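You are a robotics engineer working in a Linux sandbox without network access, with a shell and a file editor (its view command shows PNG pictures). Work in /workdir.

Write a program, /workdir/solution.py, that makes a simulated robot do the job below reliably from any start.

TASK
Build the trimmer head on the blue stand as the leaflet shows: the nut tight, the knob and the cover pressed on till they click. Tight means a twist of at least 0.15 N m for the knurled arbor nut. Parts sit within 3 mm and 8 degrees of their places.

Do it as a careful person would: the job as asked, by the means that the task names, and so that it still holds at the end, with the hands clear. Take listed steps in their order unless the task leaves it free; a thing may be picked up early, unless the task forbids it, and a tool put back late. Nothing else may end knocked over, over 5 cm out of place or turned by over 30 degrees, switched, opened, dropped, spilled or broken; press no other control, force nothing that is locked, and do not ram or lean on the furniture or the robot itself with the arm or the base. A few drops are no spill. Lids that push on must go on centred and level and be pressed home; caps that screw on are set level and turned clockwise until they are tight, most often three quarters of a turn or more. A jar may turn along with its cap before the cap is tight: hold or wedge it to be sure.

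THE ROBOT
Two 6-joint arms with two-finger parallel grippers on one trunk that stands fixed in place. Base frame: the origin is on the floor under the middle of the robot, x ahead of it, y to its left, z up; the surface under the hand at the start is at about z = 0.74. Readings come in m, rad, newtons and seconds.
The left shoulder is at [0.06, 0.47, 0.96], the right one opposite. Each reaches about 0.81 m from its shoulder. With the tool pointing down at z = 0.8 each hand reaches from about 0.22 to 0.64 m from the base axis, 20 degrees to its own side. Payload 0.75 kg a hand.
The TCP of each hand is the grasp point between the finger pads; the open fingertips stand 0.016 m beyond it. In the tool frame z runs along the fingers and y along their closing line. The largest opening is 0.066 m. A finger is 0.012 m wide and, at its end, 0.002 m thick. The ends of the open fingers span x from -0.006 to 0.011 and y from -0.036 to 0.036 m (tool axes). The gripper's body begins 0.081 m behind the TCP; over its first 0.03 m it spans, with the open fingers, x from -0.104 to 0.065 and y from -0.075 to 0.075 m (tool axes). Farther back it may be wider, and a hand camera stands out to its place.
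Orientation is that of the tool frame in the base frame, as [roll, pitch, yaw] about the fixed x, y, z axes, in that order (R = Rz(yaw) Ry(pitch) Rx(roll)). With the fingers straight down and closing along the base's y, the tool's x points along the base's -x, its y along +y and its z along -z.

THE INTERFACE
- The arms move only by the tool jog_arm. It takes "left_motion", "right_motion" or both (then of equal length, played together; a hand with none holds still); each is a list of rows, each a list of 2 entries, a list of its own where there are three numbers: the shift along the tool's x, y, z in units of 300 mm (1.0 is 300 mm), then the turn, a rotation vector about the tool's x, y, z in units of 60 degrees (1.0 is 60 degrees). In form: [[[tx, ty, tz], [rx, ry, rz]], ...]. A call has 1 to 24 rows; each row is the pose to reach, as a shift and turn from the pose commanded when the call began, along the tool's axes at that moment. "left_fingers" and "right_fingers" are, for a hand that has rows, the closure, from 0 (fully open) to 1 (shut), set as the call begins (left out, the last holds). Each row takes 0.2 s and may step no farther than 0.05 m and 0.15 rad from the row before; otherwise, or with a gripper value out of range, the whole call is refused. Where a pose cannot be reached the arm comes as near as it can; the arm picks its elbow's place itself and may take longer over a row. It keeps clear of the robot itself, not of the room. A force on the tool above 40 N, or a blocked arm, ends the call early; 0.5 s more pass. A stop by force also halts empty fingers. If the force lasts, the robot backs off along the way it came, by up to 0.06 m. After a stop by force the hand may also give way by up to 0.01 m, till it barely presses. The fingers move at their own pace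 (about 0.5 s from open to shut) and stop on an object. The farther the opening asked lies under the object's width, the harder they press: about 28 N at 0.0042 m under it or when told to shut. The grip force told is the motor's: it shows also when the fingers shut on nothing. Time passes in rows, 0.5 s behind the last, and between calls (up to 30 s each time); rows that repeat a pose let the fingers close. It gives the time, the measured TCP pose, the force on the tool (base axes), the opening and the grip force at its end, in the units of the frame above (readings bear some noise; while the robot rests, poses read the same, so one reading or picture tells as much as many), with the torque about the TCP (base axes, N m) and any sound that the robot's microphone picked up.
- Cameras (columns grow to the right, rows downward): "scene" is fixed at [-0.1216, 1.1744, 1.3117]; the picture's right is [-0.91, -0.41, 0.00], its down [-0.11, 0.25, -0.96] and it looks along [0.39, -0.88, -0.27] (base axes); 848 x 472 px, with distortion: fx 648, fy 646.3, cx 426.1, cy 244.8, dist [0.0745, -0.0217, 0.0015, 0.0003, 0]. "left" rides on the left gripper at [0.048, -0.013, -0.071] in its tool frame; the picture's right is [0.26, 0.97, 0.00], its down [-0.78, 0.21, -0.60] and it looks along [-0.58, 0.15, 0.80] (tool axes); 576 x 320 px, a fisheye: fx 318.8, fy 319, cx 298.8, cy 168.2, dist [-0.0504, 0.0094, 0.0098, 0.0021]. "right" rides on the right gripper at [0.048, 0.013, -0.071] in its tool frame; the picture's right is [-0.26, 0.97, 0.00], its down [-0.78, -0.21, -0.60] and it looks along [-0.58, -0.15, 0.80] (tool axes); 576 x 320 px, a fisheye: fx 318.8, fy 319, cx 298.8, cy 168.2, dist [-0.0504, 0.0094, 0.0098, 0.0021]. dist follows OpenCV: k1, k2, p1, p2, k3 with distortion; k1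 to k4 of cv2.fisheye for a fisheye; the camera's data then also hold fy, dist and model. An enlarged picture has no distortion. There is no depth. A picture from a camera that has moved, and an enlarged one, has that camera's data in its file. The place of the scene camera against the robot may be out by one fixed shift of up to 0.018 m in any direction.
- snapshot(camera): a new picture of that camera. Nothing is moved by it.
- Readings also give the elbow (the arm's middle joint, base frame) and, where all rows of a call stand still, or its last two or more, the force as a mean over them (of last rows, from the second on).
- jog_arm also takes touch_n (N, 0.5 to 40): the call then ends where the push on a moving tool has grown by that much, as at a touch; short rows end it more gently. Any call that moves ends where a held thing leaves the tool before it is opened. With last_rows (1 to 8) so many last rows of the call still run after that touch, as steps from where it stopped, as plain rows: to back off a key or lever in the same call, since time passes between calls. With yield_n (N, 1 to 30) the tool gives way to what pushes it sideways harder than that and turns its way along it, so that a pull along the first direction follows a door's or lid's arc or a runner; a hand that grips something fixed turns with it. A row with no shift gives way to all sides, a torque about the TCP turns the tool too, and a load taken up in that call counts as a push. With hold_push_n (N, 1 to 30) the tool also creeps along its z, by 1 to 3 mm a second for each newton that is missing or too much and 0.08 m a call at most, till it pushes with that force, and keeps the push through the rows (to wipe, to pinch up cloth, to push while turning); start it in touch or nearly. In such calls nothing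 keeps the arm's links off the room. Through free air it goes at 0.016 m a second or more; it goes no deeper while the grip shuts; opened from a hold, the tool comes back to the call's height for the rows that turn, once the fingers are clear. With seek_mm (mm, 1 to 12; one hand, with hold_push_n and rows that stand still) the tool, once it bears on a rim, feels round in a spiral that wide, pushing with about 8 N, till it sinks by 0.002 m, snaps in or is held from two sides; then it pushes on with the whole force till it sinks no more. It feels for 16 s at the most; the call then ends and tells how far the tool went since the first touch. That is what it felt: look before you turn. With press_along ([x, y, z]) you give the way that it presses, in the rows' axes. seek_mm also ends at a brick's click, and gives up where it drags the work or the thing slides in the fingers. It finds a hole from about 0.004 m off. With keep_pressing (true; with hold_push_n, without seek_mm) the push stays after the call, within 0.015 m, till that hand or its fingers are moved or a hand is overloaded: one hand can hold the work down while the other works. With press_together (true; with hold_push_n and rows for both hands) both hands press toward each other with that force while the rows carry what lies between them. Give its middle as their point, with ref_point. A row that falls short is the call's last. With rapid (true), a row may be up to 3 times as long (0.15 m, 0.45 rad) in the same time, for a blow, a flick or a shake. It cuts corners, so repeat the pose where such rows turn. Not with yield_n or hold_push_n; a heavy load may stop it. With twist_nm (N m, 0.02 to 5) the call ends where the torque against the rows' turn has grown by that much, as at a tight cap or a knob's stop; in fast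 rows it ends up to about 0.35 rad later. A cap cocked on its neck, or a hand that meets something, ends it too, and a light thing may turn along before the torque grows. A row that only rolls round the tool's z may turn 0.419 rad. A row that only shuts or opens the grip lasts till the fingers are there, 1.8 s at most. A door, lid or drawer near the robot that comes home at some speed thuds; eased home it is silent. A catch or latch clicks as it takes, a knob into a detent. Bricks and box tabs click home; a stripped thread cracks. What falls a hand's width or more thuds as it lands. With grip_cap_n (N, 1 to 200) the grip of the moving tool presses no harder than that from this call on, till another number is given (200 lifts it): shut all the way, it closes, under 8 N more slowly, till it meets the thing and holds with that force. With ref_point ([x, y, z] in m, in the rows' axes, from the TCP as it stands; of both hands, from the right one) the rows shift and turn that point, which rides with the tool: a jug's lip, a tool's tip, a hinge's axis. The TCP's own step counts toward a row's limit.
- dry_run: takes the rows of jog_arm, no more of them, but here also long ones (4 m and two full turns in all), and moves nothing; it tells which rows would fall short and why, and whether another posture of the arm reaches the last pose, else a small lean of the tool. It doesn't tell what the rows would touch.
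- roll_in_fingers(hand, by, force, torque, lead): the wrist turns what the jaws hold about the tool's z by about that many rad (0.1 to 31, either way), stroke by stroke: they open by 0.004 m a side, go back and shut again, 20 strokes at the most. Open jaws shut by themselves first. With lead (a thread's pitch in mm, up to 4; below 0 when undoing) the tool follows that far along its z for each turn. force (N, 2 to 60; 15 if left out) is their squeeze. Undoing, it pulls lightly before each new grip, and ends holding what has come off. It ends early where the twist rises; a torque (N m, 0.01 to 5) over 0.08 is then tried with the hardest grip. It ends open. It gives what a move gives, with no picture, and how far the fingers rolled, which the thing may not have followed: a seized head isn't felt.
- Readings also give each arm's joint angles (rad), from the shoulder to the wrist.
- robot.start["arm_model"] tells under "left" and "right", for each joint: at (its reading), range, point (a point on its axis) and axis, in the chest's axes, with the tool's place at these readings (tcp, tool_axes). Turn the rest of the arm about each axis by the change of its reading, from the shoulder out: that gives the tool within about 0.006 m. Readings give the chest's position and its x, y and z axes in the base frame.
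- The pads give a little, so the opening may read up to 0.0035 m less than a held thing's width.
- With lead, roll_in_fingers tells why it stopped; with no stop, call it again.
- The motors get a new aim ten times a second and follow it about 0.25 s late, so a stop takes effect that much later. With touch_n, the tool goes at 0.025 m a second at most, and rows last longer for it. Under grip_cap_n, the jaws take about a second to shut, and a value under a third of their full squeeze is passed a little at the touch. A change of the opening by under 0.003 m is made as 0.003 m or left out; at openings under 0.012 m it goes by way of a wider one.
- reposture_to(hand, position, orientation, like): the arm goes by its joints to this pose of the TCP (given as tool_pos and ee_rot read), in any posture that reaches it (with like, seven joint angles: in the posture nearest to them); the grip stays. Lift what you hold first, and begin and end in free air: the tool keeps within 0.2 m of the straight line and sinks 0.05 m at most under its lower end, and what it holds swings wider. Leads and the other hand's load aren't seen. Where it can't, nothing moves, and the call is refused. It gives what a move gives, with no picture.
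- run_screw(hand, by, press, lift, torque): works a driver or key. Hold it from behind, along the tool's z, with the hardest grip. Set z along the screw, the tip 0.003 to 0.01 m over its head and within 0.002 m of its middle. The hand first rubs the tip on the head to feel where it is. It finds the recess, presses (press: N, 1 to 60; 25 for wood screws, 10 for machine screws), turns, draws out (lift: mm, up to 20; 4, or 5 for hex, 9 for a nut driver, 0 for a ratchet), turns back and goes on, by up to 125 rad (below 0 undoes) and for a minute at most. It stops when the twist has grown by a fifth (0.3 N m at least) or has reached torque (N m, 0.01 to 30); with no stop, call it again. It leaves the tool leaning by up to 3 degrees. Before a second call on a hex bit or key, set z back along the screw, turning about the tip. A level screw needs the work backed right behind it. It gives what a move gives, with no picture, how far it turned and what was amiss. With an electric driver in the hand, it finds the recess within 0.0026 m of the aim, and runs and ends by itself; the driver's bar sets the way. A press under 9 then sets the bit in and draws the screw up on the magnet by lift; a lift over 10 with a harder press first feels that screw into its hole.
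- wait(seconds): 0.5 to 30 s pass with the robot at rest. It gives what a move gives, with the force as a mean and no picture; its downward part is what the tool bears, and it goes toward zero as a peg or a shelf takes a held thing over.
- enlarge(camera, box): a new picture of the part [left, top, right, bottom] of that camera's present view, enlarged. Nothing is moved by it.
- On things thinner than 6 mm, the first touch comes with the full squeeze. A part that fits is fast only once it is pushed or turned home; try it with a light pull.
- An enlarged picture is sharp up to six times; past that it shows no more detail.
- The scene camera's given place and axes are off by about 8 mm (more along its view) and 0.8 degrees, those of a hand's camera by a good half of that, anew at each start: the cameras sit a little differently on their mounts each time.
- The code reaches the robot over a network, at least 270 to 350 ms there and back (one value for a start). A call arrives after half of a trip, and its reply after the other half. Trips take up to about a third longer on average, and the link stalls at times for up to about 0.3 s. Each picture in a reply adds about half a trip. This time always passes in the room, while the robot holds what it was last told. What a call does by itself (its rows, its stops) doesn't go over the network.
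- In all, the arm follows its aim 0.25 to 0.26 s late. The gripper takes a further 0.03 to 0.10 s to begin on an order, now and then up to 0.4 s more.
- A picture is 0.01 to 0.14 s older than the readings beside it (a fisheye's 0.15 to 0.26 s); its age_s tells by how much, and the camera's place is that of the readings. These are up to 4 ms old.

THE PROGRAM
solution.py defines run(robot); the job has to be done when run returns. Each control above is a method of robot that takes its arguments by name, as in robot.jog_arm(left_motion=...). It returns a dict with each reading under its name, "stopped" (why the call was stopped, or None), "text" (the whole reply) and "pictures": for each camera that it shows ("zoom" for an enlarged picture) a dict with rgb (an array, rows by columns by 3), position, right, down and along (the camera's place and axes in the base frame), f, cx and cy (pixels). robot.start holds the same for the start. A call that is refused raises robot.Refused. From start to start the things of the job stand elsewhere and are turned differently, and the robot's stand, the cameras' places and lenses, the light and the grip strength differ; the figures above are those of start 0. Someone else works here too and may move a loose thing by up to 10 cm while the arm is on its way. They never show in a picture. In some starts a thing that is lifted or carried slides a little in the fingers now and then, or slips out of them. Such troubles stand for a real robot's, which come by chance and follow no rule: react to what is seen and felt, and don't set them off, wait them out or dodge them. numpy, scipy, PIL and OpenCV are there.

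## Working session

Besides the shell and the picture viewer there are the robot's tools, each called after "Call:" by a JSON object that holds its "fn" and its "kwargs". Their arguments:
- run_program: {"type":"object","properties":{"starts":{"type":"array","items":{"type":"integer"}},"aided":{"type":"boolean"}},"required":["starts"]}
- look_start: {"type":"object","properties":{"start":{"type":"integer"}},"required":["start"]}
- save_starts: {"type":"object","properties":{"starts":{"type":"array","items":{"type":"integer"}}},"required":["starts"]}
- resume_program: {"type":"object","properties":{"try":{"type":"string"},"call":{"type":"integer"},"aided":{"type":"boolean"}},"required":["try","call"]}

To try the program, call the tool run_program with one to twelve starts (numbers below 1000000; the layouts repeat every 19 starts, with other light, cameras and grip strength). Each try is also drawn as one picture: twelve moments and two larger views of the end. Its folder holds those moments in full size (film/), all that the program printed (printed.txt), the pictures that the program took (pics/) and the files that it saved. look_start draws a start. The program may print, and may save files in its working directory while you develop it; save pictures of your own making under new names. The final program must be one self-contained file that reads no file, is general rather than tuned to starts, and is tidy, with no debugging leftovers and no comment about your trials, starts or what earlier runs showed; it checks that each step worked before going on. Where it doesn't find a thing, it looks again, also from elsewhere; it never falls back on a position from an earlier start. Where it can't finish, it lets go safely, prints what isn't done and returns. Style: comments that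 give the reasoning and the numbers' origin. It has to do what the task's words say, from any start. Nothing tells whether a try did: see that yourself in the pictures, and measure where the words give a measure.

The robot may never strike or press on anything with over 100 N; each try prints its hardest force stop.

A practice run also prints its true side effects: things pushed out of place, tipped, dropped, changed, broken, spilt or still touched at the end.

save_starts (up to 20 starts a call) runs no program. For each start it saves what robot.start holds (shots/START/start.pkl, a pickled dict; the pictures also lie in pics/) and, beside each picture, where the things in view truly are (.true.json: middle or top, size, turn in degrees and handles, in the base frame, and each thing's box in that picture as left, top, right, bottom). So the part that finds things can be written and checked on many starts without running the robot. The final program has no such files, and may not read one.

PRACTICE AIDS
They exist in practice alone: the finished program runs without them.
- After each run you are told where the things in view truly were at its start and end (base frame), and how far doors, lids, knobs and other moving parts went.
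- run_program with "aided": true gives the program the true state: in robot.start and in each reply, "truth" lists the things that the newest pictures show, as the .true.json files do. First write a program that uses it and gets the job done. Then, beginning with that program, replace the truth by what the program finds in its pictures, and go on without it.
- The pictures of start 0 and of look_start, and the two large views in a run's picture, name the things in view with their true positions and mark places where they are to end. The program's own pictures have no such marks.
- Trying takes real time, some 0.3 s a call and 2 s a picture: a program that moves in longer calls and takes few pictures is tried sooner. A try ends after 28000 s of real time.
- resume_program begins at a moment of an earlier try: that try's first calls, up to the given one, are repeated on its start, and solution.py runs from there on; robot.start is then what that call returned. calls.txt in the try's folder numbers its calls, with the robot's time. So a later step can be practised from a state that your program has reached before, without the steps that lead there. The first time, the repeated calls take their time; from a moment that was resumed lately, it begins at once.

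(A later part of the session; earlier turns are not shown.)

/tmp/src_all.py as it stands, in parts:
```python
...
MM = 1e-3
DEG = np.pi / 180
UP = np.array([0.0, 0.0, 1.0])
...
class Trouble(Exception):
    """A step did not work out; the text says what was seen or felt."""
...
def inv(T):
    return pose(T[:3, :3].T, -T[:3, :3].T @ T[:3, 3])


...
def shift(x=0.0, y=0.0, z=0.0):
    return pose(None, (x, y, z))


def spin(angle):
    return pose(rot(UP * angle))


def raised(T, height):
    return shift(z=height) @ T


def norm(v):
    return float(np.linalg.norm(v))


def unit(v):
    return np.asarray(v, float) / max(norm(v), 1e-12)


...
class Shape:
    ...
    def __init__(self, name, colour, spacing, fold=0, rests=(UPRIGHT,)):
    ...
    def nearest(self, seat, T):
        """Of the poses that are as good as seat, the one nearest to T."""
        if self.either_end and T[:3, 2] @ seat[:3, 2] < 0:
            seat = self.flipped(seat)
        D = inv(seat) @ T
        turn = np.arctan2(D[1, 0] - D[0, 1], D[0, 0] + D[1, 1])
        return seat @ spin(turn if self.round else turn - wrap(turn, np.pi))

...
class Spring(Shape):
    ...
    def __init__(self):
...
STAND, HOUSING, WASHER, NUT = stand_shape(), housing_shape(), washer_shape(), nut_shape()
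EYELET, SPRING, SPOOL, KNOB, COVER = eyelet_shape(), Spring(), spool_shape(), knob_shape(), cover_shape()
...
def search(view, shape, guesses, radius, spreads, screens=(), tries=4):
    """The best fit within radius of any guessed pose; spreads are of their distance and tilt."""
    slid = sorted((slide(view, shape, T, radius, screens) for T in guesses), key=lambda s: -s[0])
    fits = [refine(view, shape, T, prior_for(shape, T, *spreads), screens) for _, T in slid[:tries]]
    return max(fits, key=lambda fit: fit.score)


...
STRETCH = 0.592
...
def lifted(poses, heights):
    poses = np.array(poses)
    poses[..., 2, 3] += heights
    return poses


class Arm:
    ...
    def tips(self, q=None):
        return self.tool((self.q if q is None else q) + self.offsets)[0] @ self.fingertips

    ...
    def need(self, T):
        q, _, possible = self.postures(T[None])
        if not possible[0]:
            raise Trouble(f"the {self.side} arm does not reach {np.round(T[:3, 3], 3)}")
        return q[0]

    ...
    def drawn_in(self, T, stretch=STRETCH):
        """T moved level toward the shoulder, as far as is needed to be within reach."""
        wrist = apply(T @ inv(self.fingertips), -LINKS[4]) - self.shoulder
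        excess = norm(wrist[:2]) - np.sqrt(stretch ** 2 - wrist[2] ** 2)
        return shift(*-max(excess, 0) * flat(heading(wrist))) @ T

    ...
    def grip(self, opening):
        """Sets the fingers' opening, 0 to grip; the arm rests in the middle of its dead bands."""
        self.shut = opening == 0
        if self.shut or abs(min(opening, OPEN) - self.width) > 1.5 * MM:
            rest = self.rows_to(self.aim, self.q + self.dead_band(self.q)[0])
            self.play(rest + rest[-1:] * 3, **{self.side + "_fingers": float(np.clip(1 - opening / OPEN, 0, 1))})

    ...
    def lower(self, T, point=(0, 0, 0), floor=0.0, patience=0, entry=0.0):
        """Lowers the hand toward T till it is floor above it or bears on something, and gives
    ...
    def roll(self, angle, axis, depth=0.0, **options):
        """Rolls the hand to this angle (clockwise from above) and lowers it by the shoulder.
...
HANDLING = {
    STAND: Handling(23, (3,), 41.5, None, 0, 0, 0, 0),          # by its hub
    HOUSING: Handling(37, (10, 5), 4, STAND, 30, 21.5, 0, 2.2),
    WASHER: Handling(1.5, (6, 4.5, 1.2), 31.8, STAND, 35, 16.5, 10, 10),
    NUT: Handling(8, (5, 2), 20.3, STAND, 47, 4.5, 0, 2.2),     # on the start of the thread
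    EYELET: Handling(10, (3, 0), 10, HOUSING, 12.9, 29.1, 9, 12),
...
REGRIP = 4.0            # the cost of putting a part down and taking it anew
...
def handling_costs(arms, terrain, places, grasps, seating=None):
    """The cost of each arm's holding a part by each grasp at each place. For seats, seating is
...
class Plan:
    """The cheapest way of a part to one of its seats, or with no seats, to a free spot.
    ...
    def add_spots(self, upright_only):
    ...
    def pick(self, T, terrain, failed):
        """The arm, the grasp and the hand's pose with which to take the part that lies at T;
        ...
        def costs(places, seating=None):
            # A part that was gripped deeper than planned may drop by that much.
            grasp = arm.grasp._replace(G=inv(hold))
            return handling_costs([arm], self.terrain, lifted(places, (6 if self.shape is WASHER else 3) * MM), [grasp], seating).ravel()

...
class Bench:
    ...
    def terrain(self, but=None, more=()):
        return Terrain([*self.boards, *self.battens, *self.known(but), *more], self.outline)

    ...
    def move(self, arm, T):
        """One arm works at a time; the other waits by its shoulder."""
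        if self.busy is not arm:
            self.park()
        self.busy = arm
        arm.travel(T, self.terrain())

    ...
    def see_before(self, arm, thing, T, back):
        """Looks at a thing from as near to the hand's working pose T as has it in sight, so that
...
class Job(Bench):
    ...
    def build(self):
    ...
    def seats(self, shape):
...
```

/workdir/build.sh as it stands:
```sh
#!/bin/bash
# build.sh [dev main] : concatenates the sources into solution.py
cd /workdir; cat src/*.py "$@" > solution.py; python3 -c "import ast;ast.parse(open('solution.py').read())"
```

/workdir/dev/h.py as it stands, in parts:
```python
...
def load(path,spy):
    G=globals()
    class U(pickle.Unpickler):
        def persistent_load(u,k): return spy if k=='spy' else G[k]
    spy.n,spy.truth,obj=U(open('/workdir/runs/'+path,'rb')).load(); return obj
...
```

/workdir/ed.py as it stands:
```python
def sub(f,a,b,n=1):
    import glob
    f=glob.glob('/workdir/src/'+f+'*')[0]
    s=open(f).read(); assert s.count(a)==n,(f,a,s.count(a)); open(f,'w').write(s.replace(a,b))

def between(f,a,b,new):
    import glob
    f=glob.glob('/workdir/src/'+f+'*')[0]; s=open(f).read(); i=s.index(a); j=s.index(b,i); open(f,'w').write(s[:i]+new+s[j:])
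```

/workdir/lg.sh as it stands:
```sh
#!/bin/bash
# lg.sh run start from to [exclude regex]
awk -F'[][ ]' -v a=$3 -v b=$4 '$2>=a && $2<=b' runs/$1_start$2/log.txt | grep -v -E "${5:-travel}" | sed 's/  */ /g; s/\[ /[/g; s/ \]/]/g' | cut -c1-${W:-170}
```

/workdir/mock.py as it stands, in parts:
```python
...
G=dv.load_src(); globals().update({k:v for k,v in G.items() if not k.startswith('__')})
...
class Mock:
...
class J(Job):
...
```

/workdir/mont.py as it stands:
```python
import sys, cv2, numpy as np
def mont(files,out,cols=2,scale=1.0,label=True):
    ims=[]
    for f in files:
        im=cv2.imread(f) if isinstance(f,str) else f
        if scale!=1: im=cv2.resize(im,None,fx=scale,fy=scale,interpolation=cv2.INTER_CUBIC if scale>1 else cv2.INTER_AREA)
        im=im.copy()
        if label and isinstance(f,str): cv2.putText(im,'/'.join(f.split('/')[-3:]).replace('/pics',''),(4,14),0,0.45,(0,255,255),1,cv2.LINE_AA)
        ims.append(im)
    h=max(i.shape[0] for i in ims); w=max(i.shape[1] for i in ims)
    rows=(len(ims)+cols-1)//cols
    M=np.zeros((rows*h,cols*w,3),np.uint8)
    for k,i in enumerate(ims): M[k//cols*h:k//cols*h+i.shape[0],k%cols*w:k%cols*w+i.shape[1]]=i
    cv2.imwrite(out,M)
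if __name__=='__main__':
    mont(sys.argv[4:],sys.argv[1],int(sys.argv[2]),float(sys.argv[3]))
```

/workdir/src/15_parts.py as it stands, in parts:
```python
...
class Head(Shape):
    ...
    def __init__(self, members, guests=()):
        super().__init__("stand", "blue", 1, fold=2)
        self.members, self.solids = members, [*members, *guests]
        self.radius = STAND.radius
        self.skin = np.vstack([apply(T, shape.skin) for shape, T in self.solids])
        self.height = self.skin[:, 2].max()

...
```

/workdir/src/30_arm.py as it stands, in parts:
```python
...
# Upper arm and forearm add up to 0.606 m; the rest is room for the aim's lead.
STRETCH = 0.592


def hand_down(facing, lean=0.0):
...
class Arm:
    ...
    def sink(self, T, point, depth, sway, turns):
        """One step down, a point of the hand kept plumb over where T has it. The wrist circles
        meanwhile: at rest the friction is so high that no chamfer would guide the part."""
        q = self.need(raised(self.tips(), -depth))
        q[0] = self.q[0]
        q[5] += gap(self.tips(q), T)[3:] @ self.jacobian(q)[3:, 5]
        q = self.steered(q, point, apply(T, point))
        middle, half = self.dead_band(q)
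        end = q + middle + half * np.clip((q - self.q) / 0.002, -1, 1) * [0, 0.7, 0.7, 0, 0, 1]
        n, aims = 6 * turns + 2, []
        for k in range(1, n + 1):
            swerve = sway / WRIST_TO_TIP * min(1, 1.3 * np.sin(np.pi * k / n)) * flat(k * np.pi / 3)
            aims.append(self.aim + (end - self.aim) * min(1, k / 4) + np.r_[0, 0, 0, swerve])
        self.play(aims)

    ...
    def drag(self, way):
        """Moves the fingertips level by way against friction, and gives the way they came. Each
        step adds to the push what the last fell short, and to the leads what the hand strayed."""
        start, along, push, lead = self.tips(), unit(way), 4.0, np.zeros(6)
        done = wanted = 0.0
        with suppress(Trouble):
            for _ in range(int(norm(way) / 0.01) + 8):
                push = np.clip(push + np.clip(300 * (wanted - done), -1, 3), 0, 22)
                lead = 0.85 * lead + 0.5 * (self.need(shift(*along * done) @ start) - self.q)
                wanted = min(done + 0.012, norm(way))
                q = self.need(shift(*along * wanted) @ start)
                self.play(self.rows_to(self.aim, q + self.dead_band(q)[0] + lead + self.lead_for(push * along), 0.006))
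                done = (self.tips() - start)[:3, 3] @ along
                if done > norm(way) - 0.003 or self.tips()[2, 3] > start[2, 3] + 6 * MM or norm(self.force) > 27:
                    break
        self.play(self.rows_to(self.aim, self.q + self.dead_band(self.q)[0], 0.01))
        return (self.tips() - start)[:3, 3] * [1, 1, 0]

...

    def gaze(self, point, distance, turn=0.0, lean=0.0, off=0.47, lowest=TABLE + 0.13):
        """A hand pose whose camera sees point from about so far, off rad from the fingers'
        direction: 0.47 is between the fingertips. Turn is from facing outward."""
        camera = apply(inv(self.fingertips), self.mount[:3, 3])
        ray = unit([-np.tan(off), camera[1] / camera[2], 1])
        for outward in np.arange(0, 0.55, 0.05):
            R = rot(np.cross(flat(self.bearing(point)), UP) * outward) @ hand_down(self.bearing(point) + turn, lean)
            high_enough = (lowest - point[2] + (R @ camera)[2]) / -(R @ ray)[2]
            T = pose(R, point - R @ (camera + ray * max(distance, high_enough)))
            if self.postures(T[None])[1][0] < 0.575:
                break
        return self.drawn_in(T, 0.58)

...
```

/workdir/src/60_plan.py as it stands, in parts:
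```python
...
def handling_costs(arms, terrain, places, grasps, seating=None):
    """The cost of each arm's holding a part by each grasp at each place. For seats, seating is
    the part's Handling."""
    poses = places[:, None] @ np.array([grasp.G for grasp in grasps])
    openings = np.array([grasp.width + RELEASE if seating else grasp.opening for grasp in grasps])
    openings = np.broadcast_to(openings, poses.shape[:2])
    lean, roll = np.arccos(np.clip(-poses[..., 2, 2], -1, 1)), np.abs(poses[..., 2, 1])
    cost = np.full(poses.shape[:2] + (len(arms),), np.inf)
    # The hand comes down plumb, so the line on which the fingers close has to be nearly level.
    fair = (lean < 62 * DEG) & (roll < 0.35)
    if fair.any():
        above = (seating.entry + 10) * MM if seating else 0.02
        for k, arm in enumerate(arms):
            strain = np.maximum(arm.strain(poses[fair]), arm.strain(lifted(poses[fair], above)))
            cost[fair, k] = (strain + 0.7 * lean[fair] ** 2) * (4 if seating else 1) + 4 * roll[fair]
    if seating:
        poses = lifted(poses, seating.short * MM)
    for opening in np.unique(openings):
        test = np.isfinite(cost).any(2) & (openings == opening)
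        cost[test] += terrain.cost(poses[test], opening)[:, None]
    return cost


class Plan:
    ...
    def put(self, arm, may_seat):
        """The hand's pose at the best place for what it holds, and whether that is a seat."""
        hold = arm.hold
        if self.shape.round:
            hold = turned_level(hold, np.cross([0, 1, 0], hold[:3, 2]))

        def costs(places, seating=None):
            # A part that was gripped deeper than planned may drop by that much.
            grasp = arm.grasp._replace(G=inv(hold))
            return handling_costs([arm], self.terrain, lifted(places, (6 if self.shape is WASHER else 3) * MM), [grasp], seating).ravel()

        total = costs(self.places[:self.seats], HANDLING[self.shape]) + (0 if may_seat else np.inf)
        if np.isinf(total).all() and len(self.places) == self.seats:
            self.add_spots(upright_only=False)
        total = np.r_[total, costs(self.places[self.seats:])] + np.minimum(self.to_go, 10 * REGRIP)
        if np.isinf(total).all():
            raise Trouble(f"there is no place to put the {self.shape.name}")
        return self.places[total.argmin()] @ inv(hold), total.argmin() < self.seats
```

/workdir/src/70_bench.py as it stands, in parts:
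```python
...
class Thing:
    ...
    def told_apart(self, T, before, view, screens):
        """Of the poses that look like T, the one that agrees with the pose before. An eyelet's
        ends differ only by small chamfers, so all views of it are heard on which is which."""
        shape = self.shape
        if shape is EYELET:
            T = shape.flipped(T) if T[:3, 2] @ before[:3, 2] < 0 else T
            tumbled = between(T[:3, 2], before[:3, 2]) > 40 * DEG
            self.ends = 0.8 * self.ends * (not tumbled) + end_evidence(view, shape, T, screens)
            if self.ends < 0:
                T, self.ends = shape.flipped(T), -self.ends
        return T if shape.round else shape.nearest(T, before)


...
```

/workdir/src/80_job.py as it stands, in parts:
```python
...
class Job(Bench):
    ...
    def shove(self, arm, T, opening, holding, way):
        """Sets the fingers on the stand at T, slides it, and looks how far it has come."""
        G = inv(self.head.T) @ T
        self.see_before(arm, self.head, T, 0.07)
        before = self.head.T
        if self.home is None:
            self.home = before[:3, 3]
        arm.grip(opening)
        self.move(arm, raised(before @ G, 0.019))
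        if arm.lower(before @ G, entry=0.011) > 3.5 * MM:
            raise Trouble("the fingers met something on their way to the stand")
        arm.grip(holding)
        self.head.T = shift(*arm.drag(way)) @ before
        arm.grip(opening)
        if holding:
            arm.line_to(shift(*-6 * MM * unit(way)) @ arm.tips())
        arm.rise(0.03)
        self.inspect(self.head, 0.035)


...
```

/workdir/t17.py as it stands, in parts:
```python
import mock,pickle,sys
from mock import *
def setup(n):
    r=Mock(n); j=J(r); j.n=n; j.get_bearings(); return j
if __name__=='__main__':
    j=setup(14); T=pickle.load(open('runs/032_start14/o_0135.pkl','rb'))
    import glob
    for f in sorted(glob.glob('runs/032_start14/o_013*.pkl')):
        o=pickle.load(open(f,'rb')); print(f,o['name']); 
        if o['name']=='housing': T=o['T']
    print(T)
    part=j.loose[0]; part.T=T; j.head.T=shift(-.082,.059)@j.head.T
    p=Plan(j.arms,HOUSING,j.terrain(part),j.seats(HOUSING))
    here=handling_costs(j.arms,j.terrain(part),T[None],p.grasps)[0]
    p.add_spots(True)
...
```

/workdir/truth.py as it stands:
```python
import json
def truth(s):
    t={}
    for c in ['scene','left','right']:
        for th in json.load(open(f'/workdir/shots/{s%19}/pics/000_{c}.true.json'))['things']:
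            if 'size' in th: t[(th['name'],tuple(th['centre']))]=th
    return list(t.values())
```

```bash
cd /workdir && grep -h " held " runs/03[23]_*/log.txt | grep -v STOP | python3 -c "
import sys,re,collections,numpy as np
D=collections.defaultdict(list)
for l in sys.stdin:
    m=re.findall(r'([a-z]{3})(\d\.\d\d)/(\d+)',l)
    if m: D[m[0][0]].append(max(float(x[1]) for x in m))
for k,v in D.items(): print(k,len(v),np.sort(v)[:8],np.median(v))
"; W=200 ./lg.sh 033 223 620 716 "travel|lower|see"; python3 mont.py v/a.png 3 0.7 runs/033_start204/o_0221.jpg runs/033_start204/o_0226.jpg runs/033_start223/o_0194.jpg
```

```text
hou 58 [0.27 0.27 0.54 0.62 0.63 0.65 0.65 0.65] 0.73
was 64 [0.71 0.75 0.76 0.77 0.77 0.78 0.78 0.78] 0.83
nut 53 [0.7  0.71 0.72 0.72 0.72 0.72 0.73 0.73] 0.79
eye 140 [0.65 0.66 0.67 0.68 0.68 0.68 0.69 0.69] 0.77
spr 62 [0.56 0.56 0.58 0.58 0.58 0.59 0.6  0.6 ] 0.655
spo 49 [0.17 0.63 0.66 0.66 0.66 0.67 0.68 0.68] 0.72
kno 46 [0.7  0.71 0.71 0.72 0.74 0.74 0.75 0.75] 0.8
cov 47 [0.69 0.71 0.72 0.72 0.72 0.72 0.72 0.73] 0.77
[621 1470] MOUNTED cover [0.4 -0.2 65.] tilt 0.2 yaw 86.6
[623 1476] ## shovel11[98 -69]
[635 1508] tips [397.5 127. 747.7] F [-8.3 6.6 3.4] w 66.0
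[636 1509] tips [398.5 127.3 744.8] F [-18.6 15.7 12.] w 66.0
[637 1511] tips [398.3 127.6 744.] F [1. -1.3 -1.2] w 66.0
[641 1517] dragged [-90.2 63.8 -0.6]
[643 1521] ## shovel11[98 -69]
[655 1553] tips [397.1 127.6 749.1] F [-8.5 7.3 3.6] w 66.0
[656 1554] tips [399.6 128.2 746.3] F [-18.5 16.5 12.7] w 66.0
[657 1555] tips [399. 128.9 745.7] F [-0.2 2.2 0.6] w 66.0
[661 1561] dragged [-90.1 64.1 -0.5]
[663 1565] ## shovel11[98 -69]
[675 1597] tips [399. 128. 749.4] F [-7.3 5.9 3.6] w 66.0
[676 1598] tips [399.3 128. 745.8] F [-20.5 17.3 14.1] w 66.0
[677 1599] tips [398.7 128.6 744.4] F [0.1 1.6 -1.2] w 66.0
[681 1605] dragged [-90. 63.8 -0.3]
[683 1609] ## shovel11[98 -69]
[695 1641] tips [399.6 128.6 747.6] F [-7.8 6.1 1.7] w 66.0
[696 1642] tips [400. 128.7 746.1] F [-18.5 17.4 13.9] w 66.0
[697 1644] tips [399.7 129.1 745.6] F [-1.6 1.1 0.] w 66.0
[701 1650] dragged [-89.9 64.2 -0.3]
[703 1654] ## shovel11[98 -69]
[715 1685] tips [397.4 125.7 748.7] F [-5.6 5.8 2.2] w 66.0
[716 1687] tips [397.2 125.1 742.7] F [-18.7 15.5 13.1] w 66.0
```

View /workdir/v/a.png

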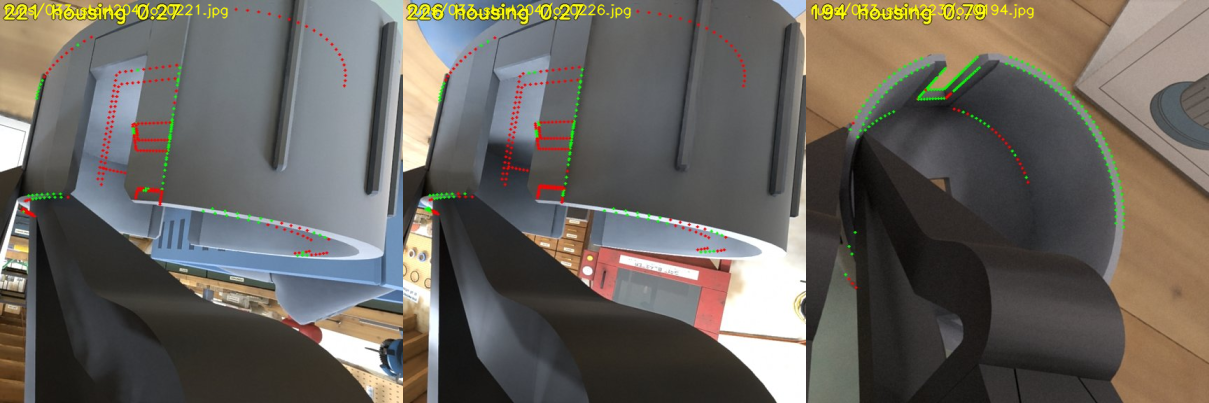

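```bash
cd /workdir && cat > t19.py <<'E'
from t17 import *
_put=Plan.put
def put(p,arm,may_seat):
    try: return _put(p,arm,may_seat)
    except Trouble:
        print('\nG',arm.grasp.G,'\nactual',inv(arm.hold),len(p.places),p.seats); 
        g=[i for i,g in enumerate(p.grasps) if np.allclose(g.G,arm.grasp.G)][0]
        c=p.costs[:,g,0]; print(np.isfinite(c).sum(),p.places[c.argmin()],c.min(),c.argmin()); sys.exit()
Plan.put=put
r=Mock(5); j=J(r); j.n=5; j.build()
E
python3 t19.py
```

```text
 eye:l0°52F_0°51 [shove l30°57 [-0.15 -0.01]] hou:l0°48>0°54 was:l10°33>10°52 nut:l10°44>10°52 eye:l10°53F !there is no place to put the eyelet!
G [[ 0.174  0.     0.985  0.003]
 [ 0.     1.     0.     0.   ]
 [-0.985  0.     0.174  0.011]
 [ 0.     0.     0.     1.   ]] 
actual [[ 0.173 -0.001  0.985  0.007]
 [ 0.001  1.     0.001  0.   ]
 [-0.985  0.     0.173  0.011]
 [ 0.     0.     0.     1.   ]] 2596 4
101 [[ 0.     0.707  0.707  0.453]
 [-0.     0.707 -0.707  0.147]
 [-1.     0.     0.     0.745]
 [ 0.     0.     0.     1.   ]] 0.02197267668005735 1657
```

```bash
cd /workdir && cat > /tmp/e.py <<'E'
from ed import sub, between
between('60','        def costs(places, seating=None):','        if np.isinf(total).all():\n            raise Trouble(f"there is no place','''        def costs(places, drop, seating=None):
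            grasp = arm.grasp._replace(G=inv(hold))
            return handling_costs([arm], self.terrain, lifted(places, drop), [grasp], seating).ravel()

        # A part that was gripped deeper than planned may drop by that much; farther if need be.
        drop = (6 if self.shape is WASHER else 3) * MM
        total = costs(self.places[:self.seats], drop, HANDLING[self.shape]) + (0 if may_seat else np.inf)
        if np.isinf(total).all() and len(self.places) == self.seats:
            self.add_spots(upright_only=False)
        spots = self.places[self.seats:]
        total = np.r_[total, np.minimum(costs(spots, drop), costs(spots, 0.012) + 3 * REGRIP)]
        total += np.minimum(self.to_go, 10 * REGRIP)
''')
sub('60','''    cost = np.full(poses.shape[:2] + (len(arms),), np.inf)
''','''    # A camera that looks nearly level sees the parts' rings edge-on, and makes little of them.
    slant = np.arccos(-poses[..., 2, :3] @ unit([-np.tan(SQUINT), 0, 1]))
    awkward = 4 * roll + (np.maximum(slant - 68 * DEG, 0) / (10 * DEG)) ** 2
    cost = np.full(poses.shape[:2] + (len(arms),), np.inf)
''')
sub('60','(4 if seating else 1) + 4 * roll[fair]','(4 if seating else 1) + awkward[fair]')
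sub('30','''STRETCH = 0.592
''','''STRETCH = 0.592
SQUINT = 0.47       # from the fingers' direction to that in which the camera sees their tips
''')
sub('30','''off=0.47, lowest''','''off=SQUINT, lowest''')
sub('30','''        direction: 0.47 is between the fingertips. Turn is from facing outward."""''','''        direction. Turn is from facing outward."""''')
sub('30','q = self.need(raised(self.tips(), -depth))','q = self.need(self.drawn_in(raised(self.tips(), -depth), STRETCH + 0.005))')
sub('30','norm(self.force) > 27:','norm(self.force) > 33:')
sub('15','''        super().__init__("stand", "blue", 1, fold=2)
''','''        # Only the key and the empty slots show how the head is turned.
        super().__init__("stand", "blue", 1, fold=2 * ([shape for shape, _ in members].count(EYELET) < 2))
''')
sub('70','return T if shape.round else shape.nearest(T, before)','return T if shape.either_end else shape.nearest(T, before)')
sub('80','''        G = inv(self.head.T) @ T
        self.see_before(arm, self.head, T, 0.07)
        before = self.head.T
        if self.home is None:
            self.home = before[:3, 3]
        arm.grip(opening)
        self.move(arm, raised(before @ G, 0.019))
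        if arm.lower(before @ G, entry=0.011) > 3.5 * MM:
''','''        planned = self.head.T[:3, 3]
        self.see_before(arm, self.head, T, 0.07)
        before = self.head.T
        T = shift(*before[:3, 3] - planned) @ T
        if self.home is None:
            self.home = before[:3, 3]
        arm.grip(opening)
        self.move(arm, raised(T, 0.019))
        if arm.lower(T, entry=0.011) > 3.5 * MM:
''')
E
PYTHONPATH=. python3 /tmp/e.py; W=420 ./lg.sh 033 194 225 275 "travel"; echo;  W=300 ./lg.sh 033 204 92 142 "travel"; echo; W=300 ./lg.sh 033 204 244 300 "travel"
```

```text
[235 534] lower |[-0.1 -0.3 19.4] F2 |[1. -1.7 17.6] F2 |[-0.5 0.1 14.7] F2 |[-0.5 -0. 11.9] F0 |[-0.1 -1.1 9.5] F1 |[-0.2 -1. 6.8] F1 |[0.1 -0.5 4.6] F1 |[0.3 -1.7 2.] F2 |[0.1 -1.2 -1.2] F1
[236 536] grip 18.9 31.1 [0.4 -0.5 0.3]
[238 538] held nut0.78/130 d [0. -0. 0.6 0.2 0.3 -0.] w 18.9 err [0.8 -0.1 0.2] tilt 1/1 yaw -0/123
[238 538] ## >10
[240 542] see l sta0.64/225 sta0.64/225 sta0.43/257 sta0.64/225 d [0.7 -1.5 1.3 -0.1 0.1 0.] err [2.5 -1.5 0.5] tilt 0/0 yaw -55/125 
[242 545] held nut0.73/133 d [0. -0. -0.1 -0.1 -0.3 0.] w 18.9 err [1. 0.3 0.3] tilt 0/0 yaw -24/99
[251 577] lower |[-0.8 1.4 8.7] F1 |[-0.1 0.4 5.7] F2 |[-0.1 -0.8 4.9] F2 |[0.9 0.2 4.] F4 |[1.6 -0.7 4.1] F3 |[1.6 -1.8 4.] F6* |[1. -3.1 3.9] F6* |[1.3 -4. 3.9] F6* |[1.6 -3.8 3.8] F7*
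[252 578] ## !252 nut stops 4 mm above its s!
[253 578] held nut0.73/130 d [0.4 -0. -0.2 0.3 2.1 -0.] w 18.9 err [0.8 0. -0.3] tilt 1/0 yaw -24/100
[253 578] ## >12
[255 581] see l sta0.61/217 sta0.61/217 sta0.42/254 sta0.61/214 d [-0.1 -0. -0.1 -0. 0. 0.1] err [2.4 -1.6 0.5] tilt 0/0 yaw -55/125 
[257 584] held nut0.72/130 d [0. -0. -0. 0. 0.1 0.] w 18.9 err [0.9 0.3 0.7] tilt 0/0 yaw -25/99
[265 607] lower |[-0.6 -1.4 11.2] F1 |[0.2 -0.9 8.8] F1 |[0.1 -0.6 6.2] F1 |[-0.2 0.5 3.1] F1 |[-0.1 0.1 2.1] F5 |[-0.2 -0.3 1.9] F6 |[-0.5 -0.1 -1.1] F5* |[-0.5 -0.3 -1.1] F8
[270 615] see l sta0.70/638 sta0.70/638 d [-0.3 1.5 -1.3 0.1 -0.1 -0.1] err [2.1 -0.1 -0.8] tilt 0/0 yaw -55/125 
[271 615] see l nut0.79/141 d [-0.6 0.5 1.6 -0. 0.1 -0.] err [1.5 0.4 1.] tilt 0/0 yaw -25/107 
[271 615] ## T9.0
[273 619] see l sta0.72/403 sta0.72/403 d [-0.2 -0.9 0.4 -0. 0.1 -0.] err [1.9 -1. -0.5] tilt 0/0 yaw -55/125 

[97 247] lower |[-0.6 0.8 13.7] F-1 |[-1. -0.1 11.3] F1 |[-0.5 0.2 9.2] F1 |[-1.8 0.2 5.1] F2 |[-0.7 -0.6 3.9] F2 |[0.6 -0.9 2.5] F2 |[-1.3 -0.5 -1.3] F2
[98 248] grip 41.6 32.8 [8. -4.2 0.]
[99 250] tips [530.3 39.6 756.9] F [15.1 -9. 0.6] w 41.6
[100 251] tips [525.8 45.6 756.1] F [13.3 -10.1 0.7] w 41.1
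[101 252] tips [520.3 51.3 754.9] F [15.1 -9.4 -0.1] w 40.8
[102 254] tips [513.8 56.9 754.] F [14.3 -8.4 -0.2] w 40.8
[103 255] tips [506.2 62.8 753.7] F [15.1 -7.3 0.2] w 40.8
[104 256] tips [496. 77.9 752.9] F [-0.1 11.3 9.4] w 24.2
[105 258] STOP/HEARD stopped in row 1 (left hand): the held thing left the tool; the commanded pose is now the measured one []
[106 258] anchor [-0.1 0.1 0. -0. 0. -0.] 1.0 s
[106 258] ## !106 held thing left the tool;!
[106 258] tips [496.9 81.7 753.] F [-1.7 0.7 1.3] w 0.0
[107 260] tips [496.9 81.7 753.] F [-2.4 1.2 1.6] w 0.0
[112 268] see l sta0.82/626 sta0.82/626 d [8.1 -29. 2.1 -0. -0.2 7.4] err [-2.2 8.6 -0.2] tilt 0/0 yaw 53/53 
[112 268] dragged [-30.4 18.9 2.1]
[114 271] see l sta0.82/622 sta0.82/626 d [0.2 -0.4 0.7 -0. -0. 0.3] err [-2.1 8.2 0.5] tilt 0/0 yaw 53/53 
[114 271] ## shovel20[-70 9]
[116 275] see l sta0.75/456 sta0.75/454 d [-2.1 3.7 -1.6 0. 0.2 0.5] err [-4.1 11.9 -1.1] tilt 0/0 yaw 53/53 
[125 297] lower |[-0.9 0.4 14.3] F1 |[0.4 -0.9 12.5] F0 |[-0.7 -0.1 9.4] F1 |[1.1 -0.4 7.8] F1 |[0.1 -1.3 5.4] F2 |[-1.2 0.3 1.3] F1 |[-1. 1. -0.2] F2
[126 298] grip 41.1 32.8 [1.7 -1.7 -0.6]
[127 300] tips [499.3 61.3 759.6] F [12.3 -5.6 0.6] w 41.1
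[128 302] tips [495.1 62.9 759.1] F [10.1 -1. 2.2] w 41.1
[129 303] tips [492.7 63.5 758.9] F [17.4 -5.1 0.9] w 40.8
[130 304] tips [489.5 63.7 758.5] F [13. 0. 1.6] w 40.8
[131 306] tips [485.6 63.1 758.1] F [18. -1.5 2.7] w 40.8
[132 307] tips [475.9 61.5 755.6] F [13.4 1.2 2.1] w 41.1
[133 308] tips [461.8 60.3 752.6] F [18.8 -2.5 -0.6] w 41.1
[134 309] tips [443.5 61.7 752.9] F [16.7 -2.3 -0.5] w 40.8
[135 311] tips [421.3 66. 753.2] F [14.9 -3.2 -0.9] w 40.8
[136 312] tips [420.2 66.4 752.9] F [-2.7 1.1 -0.2] w 40.8
[141 320] see l sta0.78/613 sta0.78/609 d [2.2 -5. 1.5 -0.1 -0.3 -6.2] err [-1.7 9.1 0.3] tilt 0/0 yaw 47/46 
[141 320] dragged [-111.8 24.4 2.7]

[244 559] see l hou0.38/498 hou0.53/495 hou0.26/502 hou0.78/493 d [-4.5 -4.5 3.8 4.4 -4.5 10.3] err [-1.6 8.6 0.4] tilt 6/6 yaw 61/-119 
[244 559] ## hou:l6
[246 566] see l hou0.73/316 hou0.73/316 d [-1.4 -1.7 -0.4 -0.2 0. -0.3] err [-3.1 7. 0.] tilt 6/6 yaw 61/-119 
[258 594] lower |[0.6 -0.3 24.3] F2 |[1. 0.1 22.9] F2 |[-1.1 -0.5 18.7] F1 |[-0.4 -0.9 17.] F1 |[0.7 -0.3 14.6] F2 |[-0.3 -0.3 10.9] F1 |[1.2 -0.5 6.8] F2 |[0.4 -0.6 3.4] F0 |[-1. 1. 0.5] F2 |[-0.6 0.1 -1.2] F1
[259 596] grip 3.9 32.9 [-0.2 1.8 -0.1]
[261 598] held hou0.76/282 d [0.4 -2.6 0.2 -0.8 -0.2 -1.3] w 3.4 err [-3.5 7.1 -0.5] tilt 7/7 yaw 62/-118
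[261 598] ## >0
[263 601] see l sta0.75/332 sta0.76/329 d [-0.4 -2.1 0.1 0.1 -0. -3.7] err [-2. 6.7 0.5] tilt 0/0 yaw 47/46 
[265 604] held hou0.77/278 d [-0.2 0.2 -0. -0.2 -0.2 -0.1] w 3.4 err [-3.1 8. 1.3] tilt 1/1 yaw 48/-133
[277 634] lower |[1. 0.8 28.9] F-1 |[-1.5 -0.3 27.5] F-0 |[0.4 0.6 24.7] F1 |[-1.4 1.1 19.9] F0 |[-0.4 -0.2 18.7] F1 |[-1.9 1.1 15.3] F-0 |[-0.1 0.2 11.8] F1 |[-1.1 0.4 6.7] F-1 |[-0.9 1.1 4.3] F1 |[-1. 1.2 3.2] F4 |[-1.5 1.8 -0.1] F0 |[-0.8 1.5 -0.2] F8
[282 643] see l sta0.68/299 sta0.68/316 d [0.6 2. -0.1 -0. -0. -1.8] err [-1.4 8.7 0.4] tilt 0/0 yaw 46/46 
[283 643] see l hou0.82/483 hou0.82/483 d [0.1 -0. 0.1 -0. 0. -0.1] err [-1.3 8.6 0.8] tilt 0/0 yaw 45/-135 
[283 643] MOUNTED housing [0. -0.1 30.1] tilt 0.0 yaw -0.1
[285 649] see l was0.85/178 d [-0.3 0.1 -0.4 0. 0. -0.] err [-4.9 8. -0.6] tilt 0/0 yaw -0/-122 
[285 649] ## was:l10
[287 652] see l was0.88/184 d [-1.1 -2.1 -0.4 -0. 0. -0.] err [-6. 5.9 -1.] tilt 0/0 yaw -0/-122 
[295 671] lower |[-1.2 -1.3 13.2] F2 |[0.7 -0.2 11.6] F1 |[-0.1 -1.1 7.6] F1 |[1.7 -0.1 6.9] F2 |[0.3 -1.2 2.2] F1 |[-0.3 -1.2 -0.5] F1
[296 672] grip 29.9 32.7 [6.6 -2.2 0.3]
[297 674] STOP/HEARD stopped in row 3 (left hand): the held thing left the tool; the commanded pose is now the measured one []
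[298 675] anchor [-1.2 0.3 -0.1 0.1 0.3 0.1] 1.0 s
[298 675] ## !298 washer slipped out of the !
```

```bash
cd /workdir && W=300 ./lg.sh 033 202 476 545 "travel"; echo; W=300 ./lg.sh 033 201 298 330 "travel"; grep -h calib runs/033_start204/log.txt | tail -2
```

```text
[487 1152] lower |[-0.2 -0. 26.9] F0 |[0.1 0.5 24.1] F1 |[0.6 -0.1 22.2] F1 |[0.4 0.5 20.] F2 |[0.9 0. 17.] F2 |[0.8 0.3 11.6] F2 |[0.7 0.2 6.8] F1 |[0.1 -0.3 4.6] F1 |[0.4 0.2 1.2] F2 |[0.3 -0.6 -1.2] F1
[488 1154] grip 36.7 33.3 [-0.4 -0.3 0.]
[489 1157] STOP/HEARD stopped in row 6 (right hand): the held thing left the tool; the commanded pose is now the measured one []
[490 1158] anchor [-1. -0.4 -0.1 -0.1 0.2 -0.] 1.0 s
[490 1158] ## !490 spool slipped out of the f!
[494 1165] glance pic 105
[496 1168] examine [418. -320. 765.] spo0.71/461 spo0.72/456 err [-0.8 3.3 -0.1] tilt 0/0 yaw -0/-15
[498 1171] see r spo0.73/453 d [0.2 -0.1 -0. -0. -0.1 -0.] err [-0.7 3.2 -0.1] tilt 0/0 yaw -0/-15 
[498 1171] ## spo:r0
[500 1174] see r spo0.72/363 d [-0.1 0.1 -0.1 0. 0.1 0.] err [-0.8 3.3 -0.3] tilt 0/0 yaw -0/-15 
[512 1203] lower |[1. 0.2 29.1] F0 |[-0.6 -0.4 27.1] F1 |[-0.3 0. 25.1] F0 |[-0.1 -0.1 21.5] F2 |[-2.1 -0.5 18.] F2 |[-1. -0.3 12.6] F2 |[-0.4 0. 7.7] F2 |[0.7 -0.3 4.8] F0 |[-0.2 -0.3 2.1] F2 |[0.1 0.3 0.3] F0
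[513 1205] grip 36.7 33.3 [1.7 1.1 0.1]
[515 1207] held spo0.13/323 spo0.17/323 d [0. 0. 0. 0. 0. 0.] w 27.4 err [-0.2 3.6 43.] tilt 0/0 yaw -0/-14
[515 1207] ## >1
[516 1209] STOP/HEARD stopped in row 1 (right hand): the held thing left the tool; the commanded pose is now the measured one []
[517 1210] anchor [-0.1 -0. 0. -0. 0.1 -0.] 1.1 s
[517 1210] ## !517 spool slipped out of the f!
[521 1217] glance pic 110
[523 1221] examine [416. -320. 765.] spo0.71/456 spo0.71/456 err [-0.6 3.5 -0.5] tilt 0/0 yaw -0/-14
[525 1224] see r spo0.72/451 d [0.1 -0.2 0.1 -0. 0. -0.] err [-0.5 3.4 -0.4] tilt 0/0 yaw -0/-14 
[525 1224] ## spo:r0
[527 1227] see r spo0.72/375 d [0.3 -0.2 0.2 -0. -0. 0.] err [-0.2 3.1 -0.1] tilt 0/0 yaw -0/-14 
[540 1258] lower |[-0.7 0.5 29.8] F1 |[0.1 -0.5 27.7] F3 |[1.1 0.6 25.2] F2 |[-0.3 0.3 22.1] F1 |[-0.3 -0.6 19.2] F1 |[0.2 -0.3 17.] F2 |[-1.1 -0.5 12.2] F0 |[0.2 -0.2 6.6] F1 |[-0.4 -0.2 3.6] F2 |[-0.6 -0.1 0.8] F2 |[-0.4 0.1 -1.5] F3
[541 1260] grip 36.7 33.0 [-1.6 -0.5 0.1]
[543 1262] held spo0.71/353 d [0.5 -0.1 0.2 0.2 0.2 0.] w 36.7 err [-0.6 3.8 -0.8] tilt 1/1 yaw -0/-14
[543 1262] ## >0
[545 1266] see r sta0.63/403 sta0.63/403 sta0.57/424 sta0.57/412 d [0.5 -0.1 0.3 -0.1 0.1 -0.] err [-2.3 4.6 -0.8] tilt 0/0 yaw 149/-31 

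[302 719] see l eye0.80/223 d [0.3 0.2 0.2 0. -0. 0.1] err [3.5 -0.7 -0.5] tilt 90/90 yaw -98/-174 ends 18
[302 719] ## eye:l10E
[304 730] ## !304 eyelet is not where it was!
[304 730] see l eye0.06/151 eye0.40/98 eye0.29/139 d LOST 
[306 739] glance pic 89
[310 753] examine [458. -10. 755.] eye0.81/195 nut0.63/79 nut0.64/77 err [3.5 -2.1 -0.2] tilt 90/90 yaw 70/-69
[312 756] see r eye0.81/202 d [0.3 0.2 -0. 0. 0. 0.1] err [3.8 -1.9 -0.3] tilt 90/90 yaw -60/-69 ends 4
[312 756] ## eye:l20F
[317 777] see l eye0.81/219 d [-0.1 1. -0.2 -0. -0.1 0.2] err [3.7 -0.9 -0.5] tilt 90/90 yaw -178/-69 ends 30
[330 808] lower |[0.1 0.1 16.2] F-1 |[-1.2 0.7 14.2] F2 |[0.5 0.7 12.7] F1 |[1. -0.1 10.8] F1 |[0.5 -0.2 8.2] F2 |[0. -0. 6.4] F2 |[0.6 -1.6 4.1] F2 |[1.8 -0.6 1.2] F0 |[0.1 -0.5 -0.7] F2 |[1.3 -1.3 -0.6] F3 |[1.7 -1.6 -0.8] F5
[41 86]   calib sta0.80/617 [0.8 0.4 0.  0.4 0.6 0.2 0.8 0.4 0.9 0.7 0.8 0.2]
[41 86]   calib  [0.8 0.4 0.  0.4 0.6 0.2 0.8 0.4 0.9 0.7 0.8 0.2]
```

```bash
cd /workdir && for d in runs/033_*; do echo -n "$d: "; grep -E " (stroke|roll) " $d/log.txt | tail -15 | python3 -c "
import sys,re
o=[]
for l in sys.stdin:
    if ' stroke ' in l: p=l.split(); o.append(f'{p[3][0]} y{float(p[4]):.0f} |')
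    else:
        m=re.search(r'M \[(.*?)\]',l).group(1).split(); o.append(m[2].rstrip('.'))
print(' '.join(o))"; done
```

```text
runs/033_start194: -10 10 F y53 | -6 20 F y110 | -6 10 T y101 | -7 3 T y101 | 5 21 F y100 |
runs/033_start199: -6 11 F y-146 | -3 11 F y-92 | -3 18 T y-117 | -8 22 T y-117 | -2 19 F y-117 |
runs/033_start200: -8 13 F y90 | -8 9 F y135 | -12 11 T y-150 | -6 2 T y-151 | -11 33 F y-151 |
runs/033_start201: 1 30 F y-119 | -5 31 F y-120 | -3 10 T y-120 | 7 11 T y-120 | 6 19 F y-120 |
runs/033_start202: -11 14 F y-160 | -10 21 F y-105 | -5 22 T y-115 | -7 7 T y-115 | 5 24 F y-115 |
runs/033_start203: -11 11 F y96 | -6 20 F y147 | -4 12 T y137 | -9 13 T y137 | -6 14 F y136 |
runs/033_start204: -8 12 F y-79 | -5 13 F y-29 | -3 18 T y-50 | -3 -9 T y-51 | 8 11 F y-51 |
runs/033_start205: -11 14 F y33 | -9 14 F y83 | -4 5 T y71 | 1 -1 T y71 | -5 15 F y71 |
runs/033_start208: -4 12 F y-125 | -8 22 F y-79 | -6 0 T y-85 | 4 7 T y-68 | -5 21 F y-85 |
runs/033_start219: -9 11 F y163 | -7 13 F y-149 | -4 4 T y-164 | -1 7 T y-164 | -11 17 F y-164 |
runs/033_start223: -3 7 F y-154 | -5 10 F y-100 | -10 -1 T y-46 | -5 6 T y-46 | 6 22 F y-46 |
runs/033_start227: -12 14 F y-120 | -2 19 F y-68 | -5 11 T y-54 | 5 4 T y-75 | -8 26 F y-76 |
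```

```bash
cd /workdir && for d in runs/03[123]_*; do grep -E "\]   grip (18|19)" $d/log.txt | awk '{print $5}' | sort -n | awk '{a[NR]=$1} END{printf "%s ", a[int(NR/2)]}'; done; echo; W=200 ./lg.sh 033 201 255 296 "travel"; cat > t20.py <<'E'
from t17 import *
import glob
j=setup(14); T=pickle.load(open('runs/032_start14/o_0137.pkl','rb'))['T']
part=j.loose[0]; j.head.T=shift(-.082,.059)@j.head.T
for d in (0,0,0),(.003,-.005,0),(-.006,.006,0),(.008,-.008,0):
  for yaw in 0,.1:
    part.T=shift(*d)@T@spin(yaw)
    p=Plan(j.arms,HOUSING,j.terrain(part),j.seats(HOUSING))
    try: a,g,H=p.pick(part.T,j.terrain(part),[]); print(' cost',g.cost,'camlow' if H[2,0]<0 else 'camhigh',between(-g.G[:3,2],UP)/DEG)
    except Trouble: print()
E
python3 t20.py
```

```text
 33.0 29.0  30.1  31.9 33.0  32.9 32.7 33.0 27.9 33.2 33.0  32.8 28.8 31.8 32.1 32.8 30.9 33.0 33.0 30.8 31.9 33.2 32.0 32.9 32.9 32.8 28.9 32.9 32.8 32.9 33.1 
[255 627] stroke False 145.0 0.788
[256 631] roll -2.7 q -2.70 True [-0.4 -0.3 -2.7] M [5. 2. -6.] w 27.9
[257 633] grip 18.6 32.5 [1.1 0.4 0.4]
[258 638] roll 2.7 q 2.70 True [-0.2 -0.4 -3.5] M [-6. -10. 13.] w 18.6
[260 640] stroke False -169.0 0.787
[261 644] roll -2.7 q -2.69 True [0.2 -0.9 -1.9] M [4. 2. -6.] w 28.5
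[262 646] grip 18.6 31.7 [-0.5 -1.3 1.]
[263 650] roll 2.7 q 2.70 True [-0.2 -0.4 -2.7] M [-3. 7. 23.] w 18.6
[265 651] stroke False -112.0 0.786
[266 655] roll -1.4 q -1.41 True [-0.9 -0.8 -2.1] M [-3. 6. 1.] w 28.5
[267 657] grip 18.6 32.4 [2.3 2.9 0.3]
[268 661] roll 1.4 q 1.39 True [0.1 -0.9 -2.8] M [-27. 4. 30.] w 18.9
[270 662] stroke False -119.0 0.786
[271 665] roll -1.4 q -1.40 True [0.2 0.3 -2.5] M [7. -2. -5.] w 27.9
[272 667] grip 18.6 31.8 [-2.6 -2.3 0.4]
[273 671] roll 1.4 q 1.39 True [-0.5 -0.4 -3.] M [-27. 1. 31.] w 18.9
[275 673] stroke False -120.0 0.786
[276 676] roll -1.4 q -1.40 True [-0.2 -0.6 -2.4] M [-9. -1. -3.] w 27.9
[277 677] grip 18.6 32.2 [1. 0.7 0.1]
[278 679] STOP/HEARD stopped in row 3 (right hand): the torque grew by the amount asked; the commanded pose is now the measured one []
[279 680] anchor [0. 0. 0. 0. -0. 0.4] 1.1 s
[279 680] roll 1.4 q -1.22 False [-0.4 0.1 -2.3] M [-6. 11. 10.] w 18.9
[281 681] stroke True -120.0 0.786
[282 684] roll -0.8 q -0.80 True [-0.6 -0.6 -2.1] M [3. -4. 7.] w 27.9
[283 685] grip 18.6 32.8 [-0.8 -0.4 1.8]
[284 686] STOP/HEARD stopped in row 2 (right hand): the torque grew by the amount asked; the commanded pose is now the measured one []
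[285 688] anchor [0. -0.1 -0. -0.1 -0. 0.3] 1.0 s
[285 688] roll 0.8 q -0.74 False [-0.2 -1. -2.] M [-1. 29. 11.] w 18.6
[287 689] stroke True -120.0 0.786
[288 692] roll -0.6 q -0.60 True [-0.2 0.2 -2.2] M [-9. -2. 6.] w 28.5
[289 693] grip 18.9 32.0 [0. 0.2 0.4]
[290 695] roll 0.6 q 0.60 True [0.6 -0.1 -2.] M [-18. -21. 19.] w 18.9
[292 697] stroke False -120.0 0.786
[296 703] see r sta0.78/657 sta0.78/657 d [-0.6 -0.9 -0.4 -0. 0. -0.2] err [3.8 -0.6 -0.7] tilt 0/0 yaw 18/19 
 hou:l44°59 cost 0.0 camhigh 54.99999999999999
 hou:l45°59 cost 0.0 camhigh 55.00000000000001
 hou:l44°59 cost 0.6 camhigh 54.99999999999999
 hou:l45°59 cost 0.6 camhigh 55.00000000000001
 hou:l44°58 cost 0.0 camhigh 54.99999999999999
 hou:l40°59 cost 0.0 camhigh 50.00000000000001
 hou:l50°59 cost 0.0 camhigh 59.99999999999999
 hou:l50°59 cost 0.6 camhigh 59.99999999999999
```

```bash
cd /workdir && timeout 550 python3 mock.py 5 9 1 && ./build.sh dev/log.py
```

```text
5: eye:l0°52F_0°51 [shove l30°57 [-0.15 -0.01]] hou:l0°48>0°54 was:l10°33>10°52 nut:l10°44>10°52 eye:l10°53F_10°39 eye:l45°49F_45°52 eye:l0°44>0°51 eye:l30°52>30°56 spr:r30°50>30°52 spo:r30°54>30°52 kno:r30°46>30°52 cov:r30°53>30°52 [shove l26°47 [0.159 0.01 ]]  T=1502 calls=615 cpu=23
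9: hou:l40°58>40°55 was:l0°48_0°52 was:r0°52>0°43 nut:r20°57>20°50 eye:l40°58F_40°48 eye:r45°54F_45°52 eye:r0°53>0°43 eye:r0°53>0°44 spr:r10°26>11°47 spo:r0°37>1°44 kno:r10°23>11°48 cov:r0°32>1°44  T=1262 calls=502 cpu=24
1: [shove l30°56 [-0.14 -0.01]] hou:l0°53>0°54 was:l10°35>10°54 nut:l10°48>10°54 eye:l0°39_0°44 eye:l45°38>45°43 eye:l20°50>20°55 spr:r10°32>10°52 spo:r10°54>10°52 kno:r10°43>10°53 cov:r10°39>10°52 [shove r18°48 [0.15  0.011]] [shove r18°48 [0.127 0.014]] [shove r26°47 [0.104 0.016]] [shove r18°49 [0.083 0.019]] [shove r18°49 [0.061 0.02 ]] [shove r18°49 [0.041 0.019]]  T=1560 calls=624 cpu=23
```

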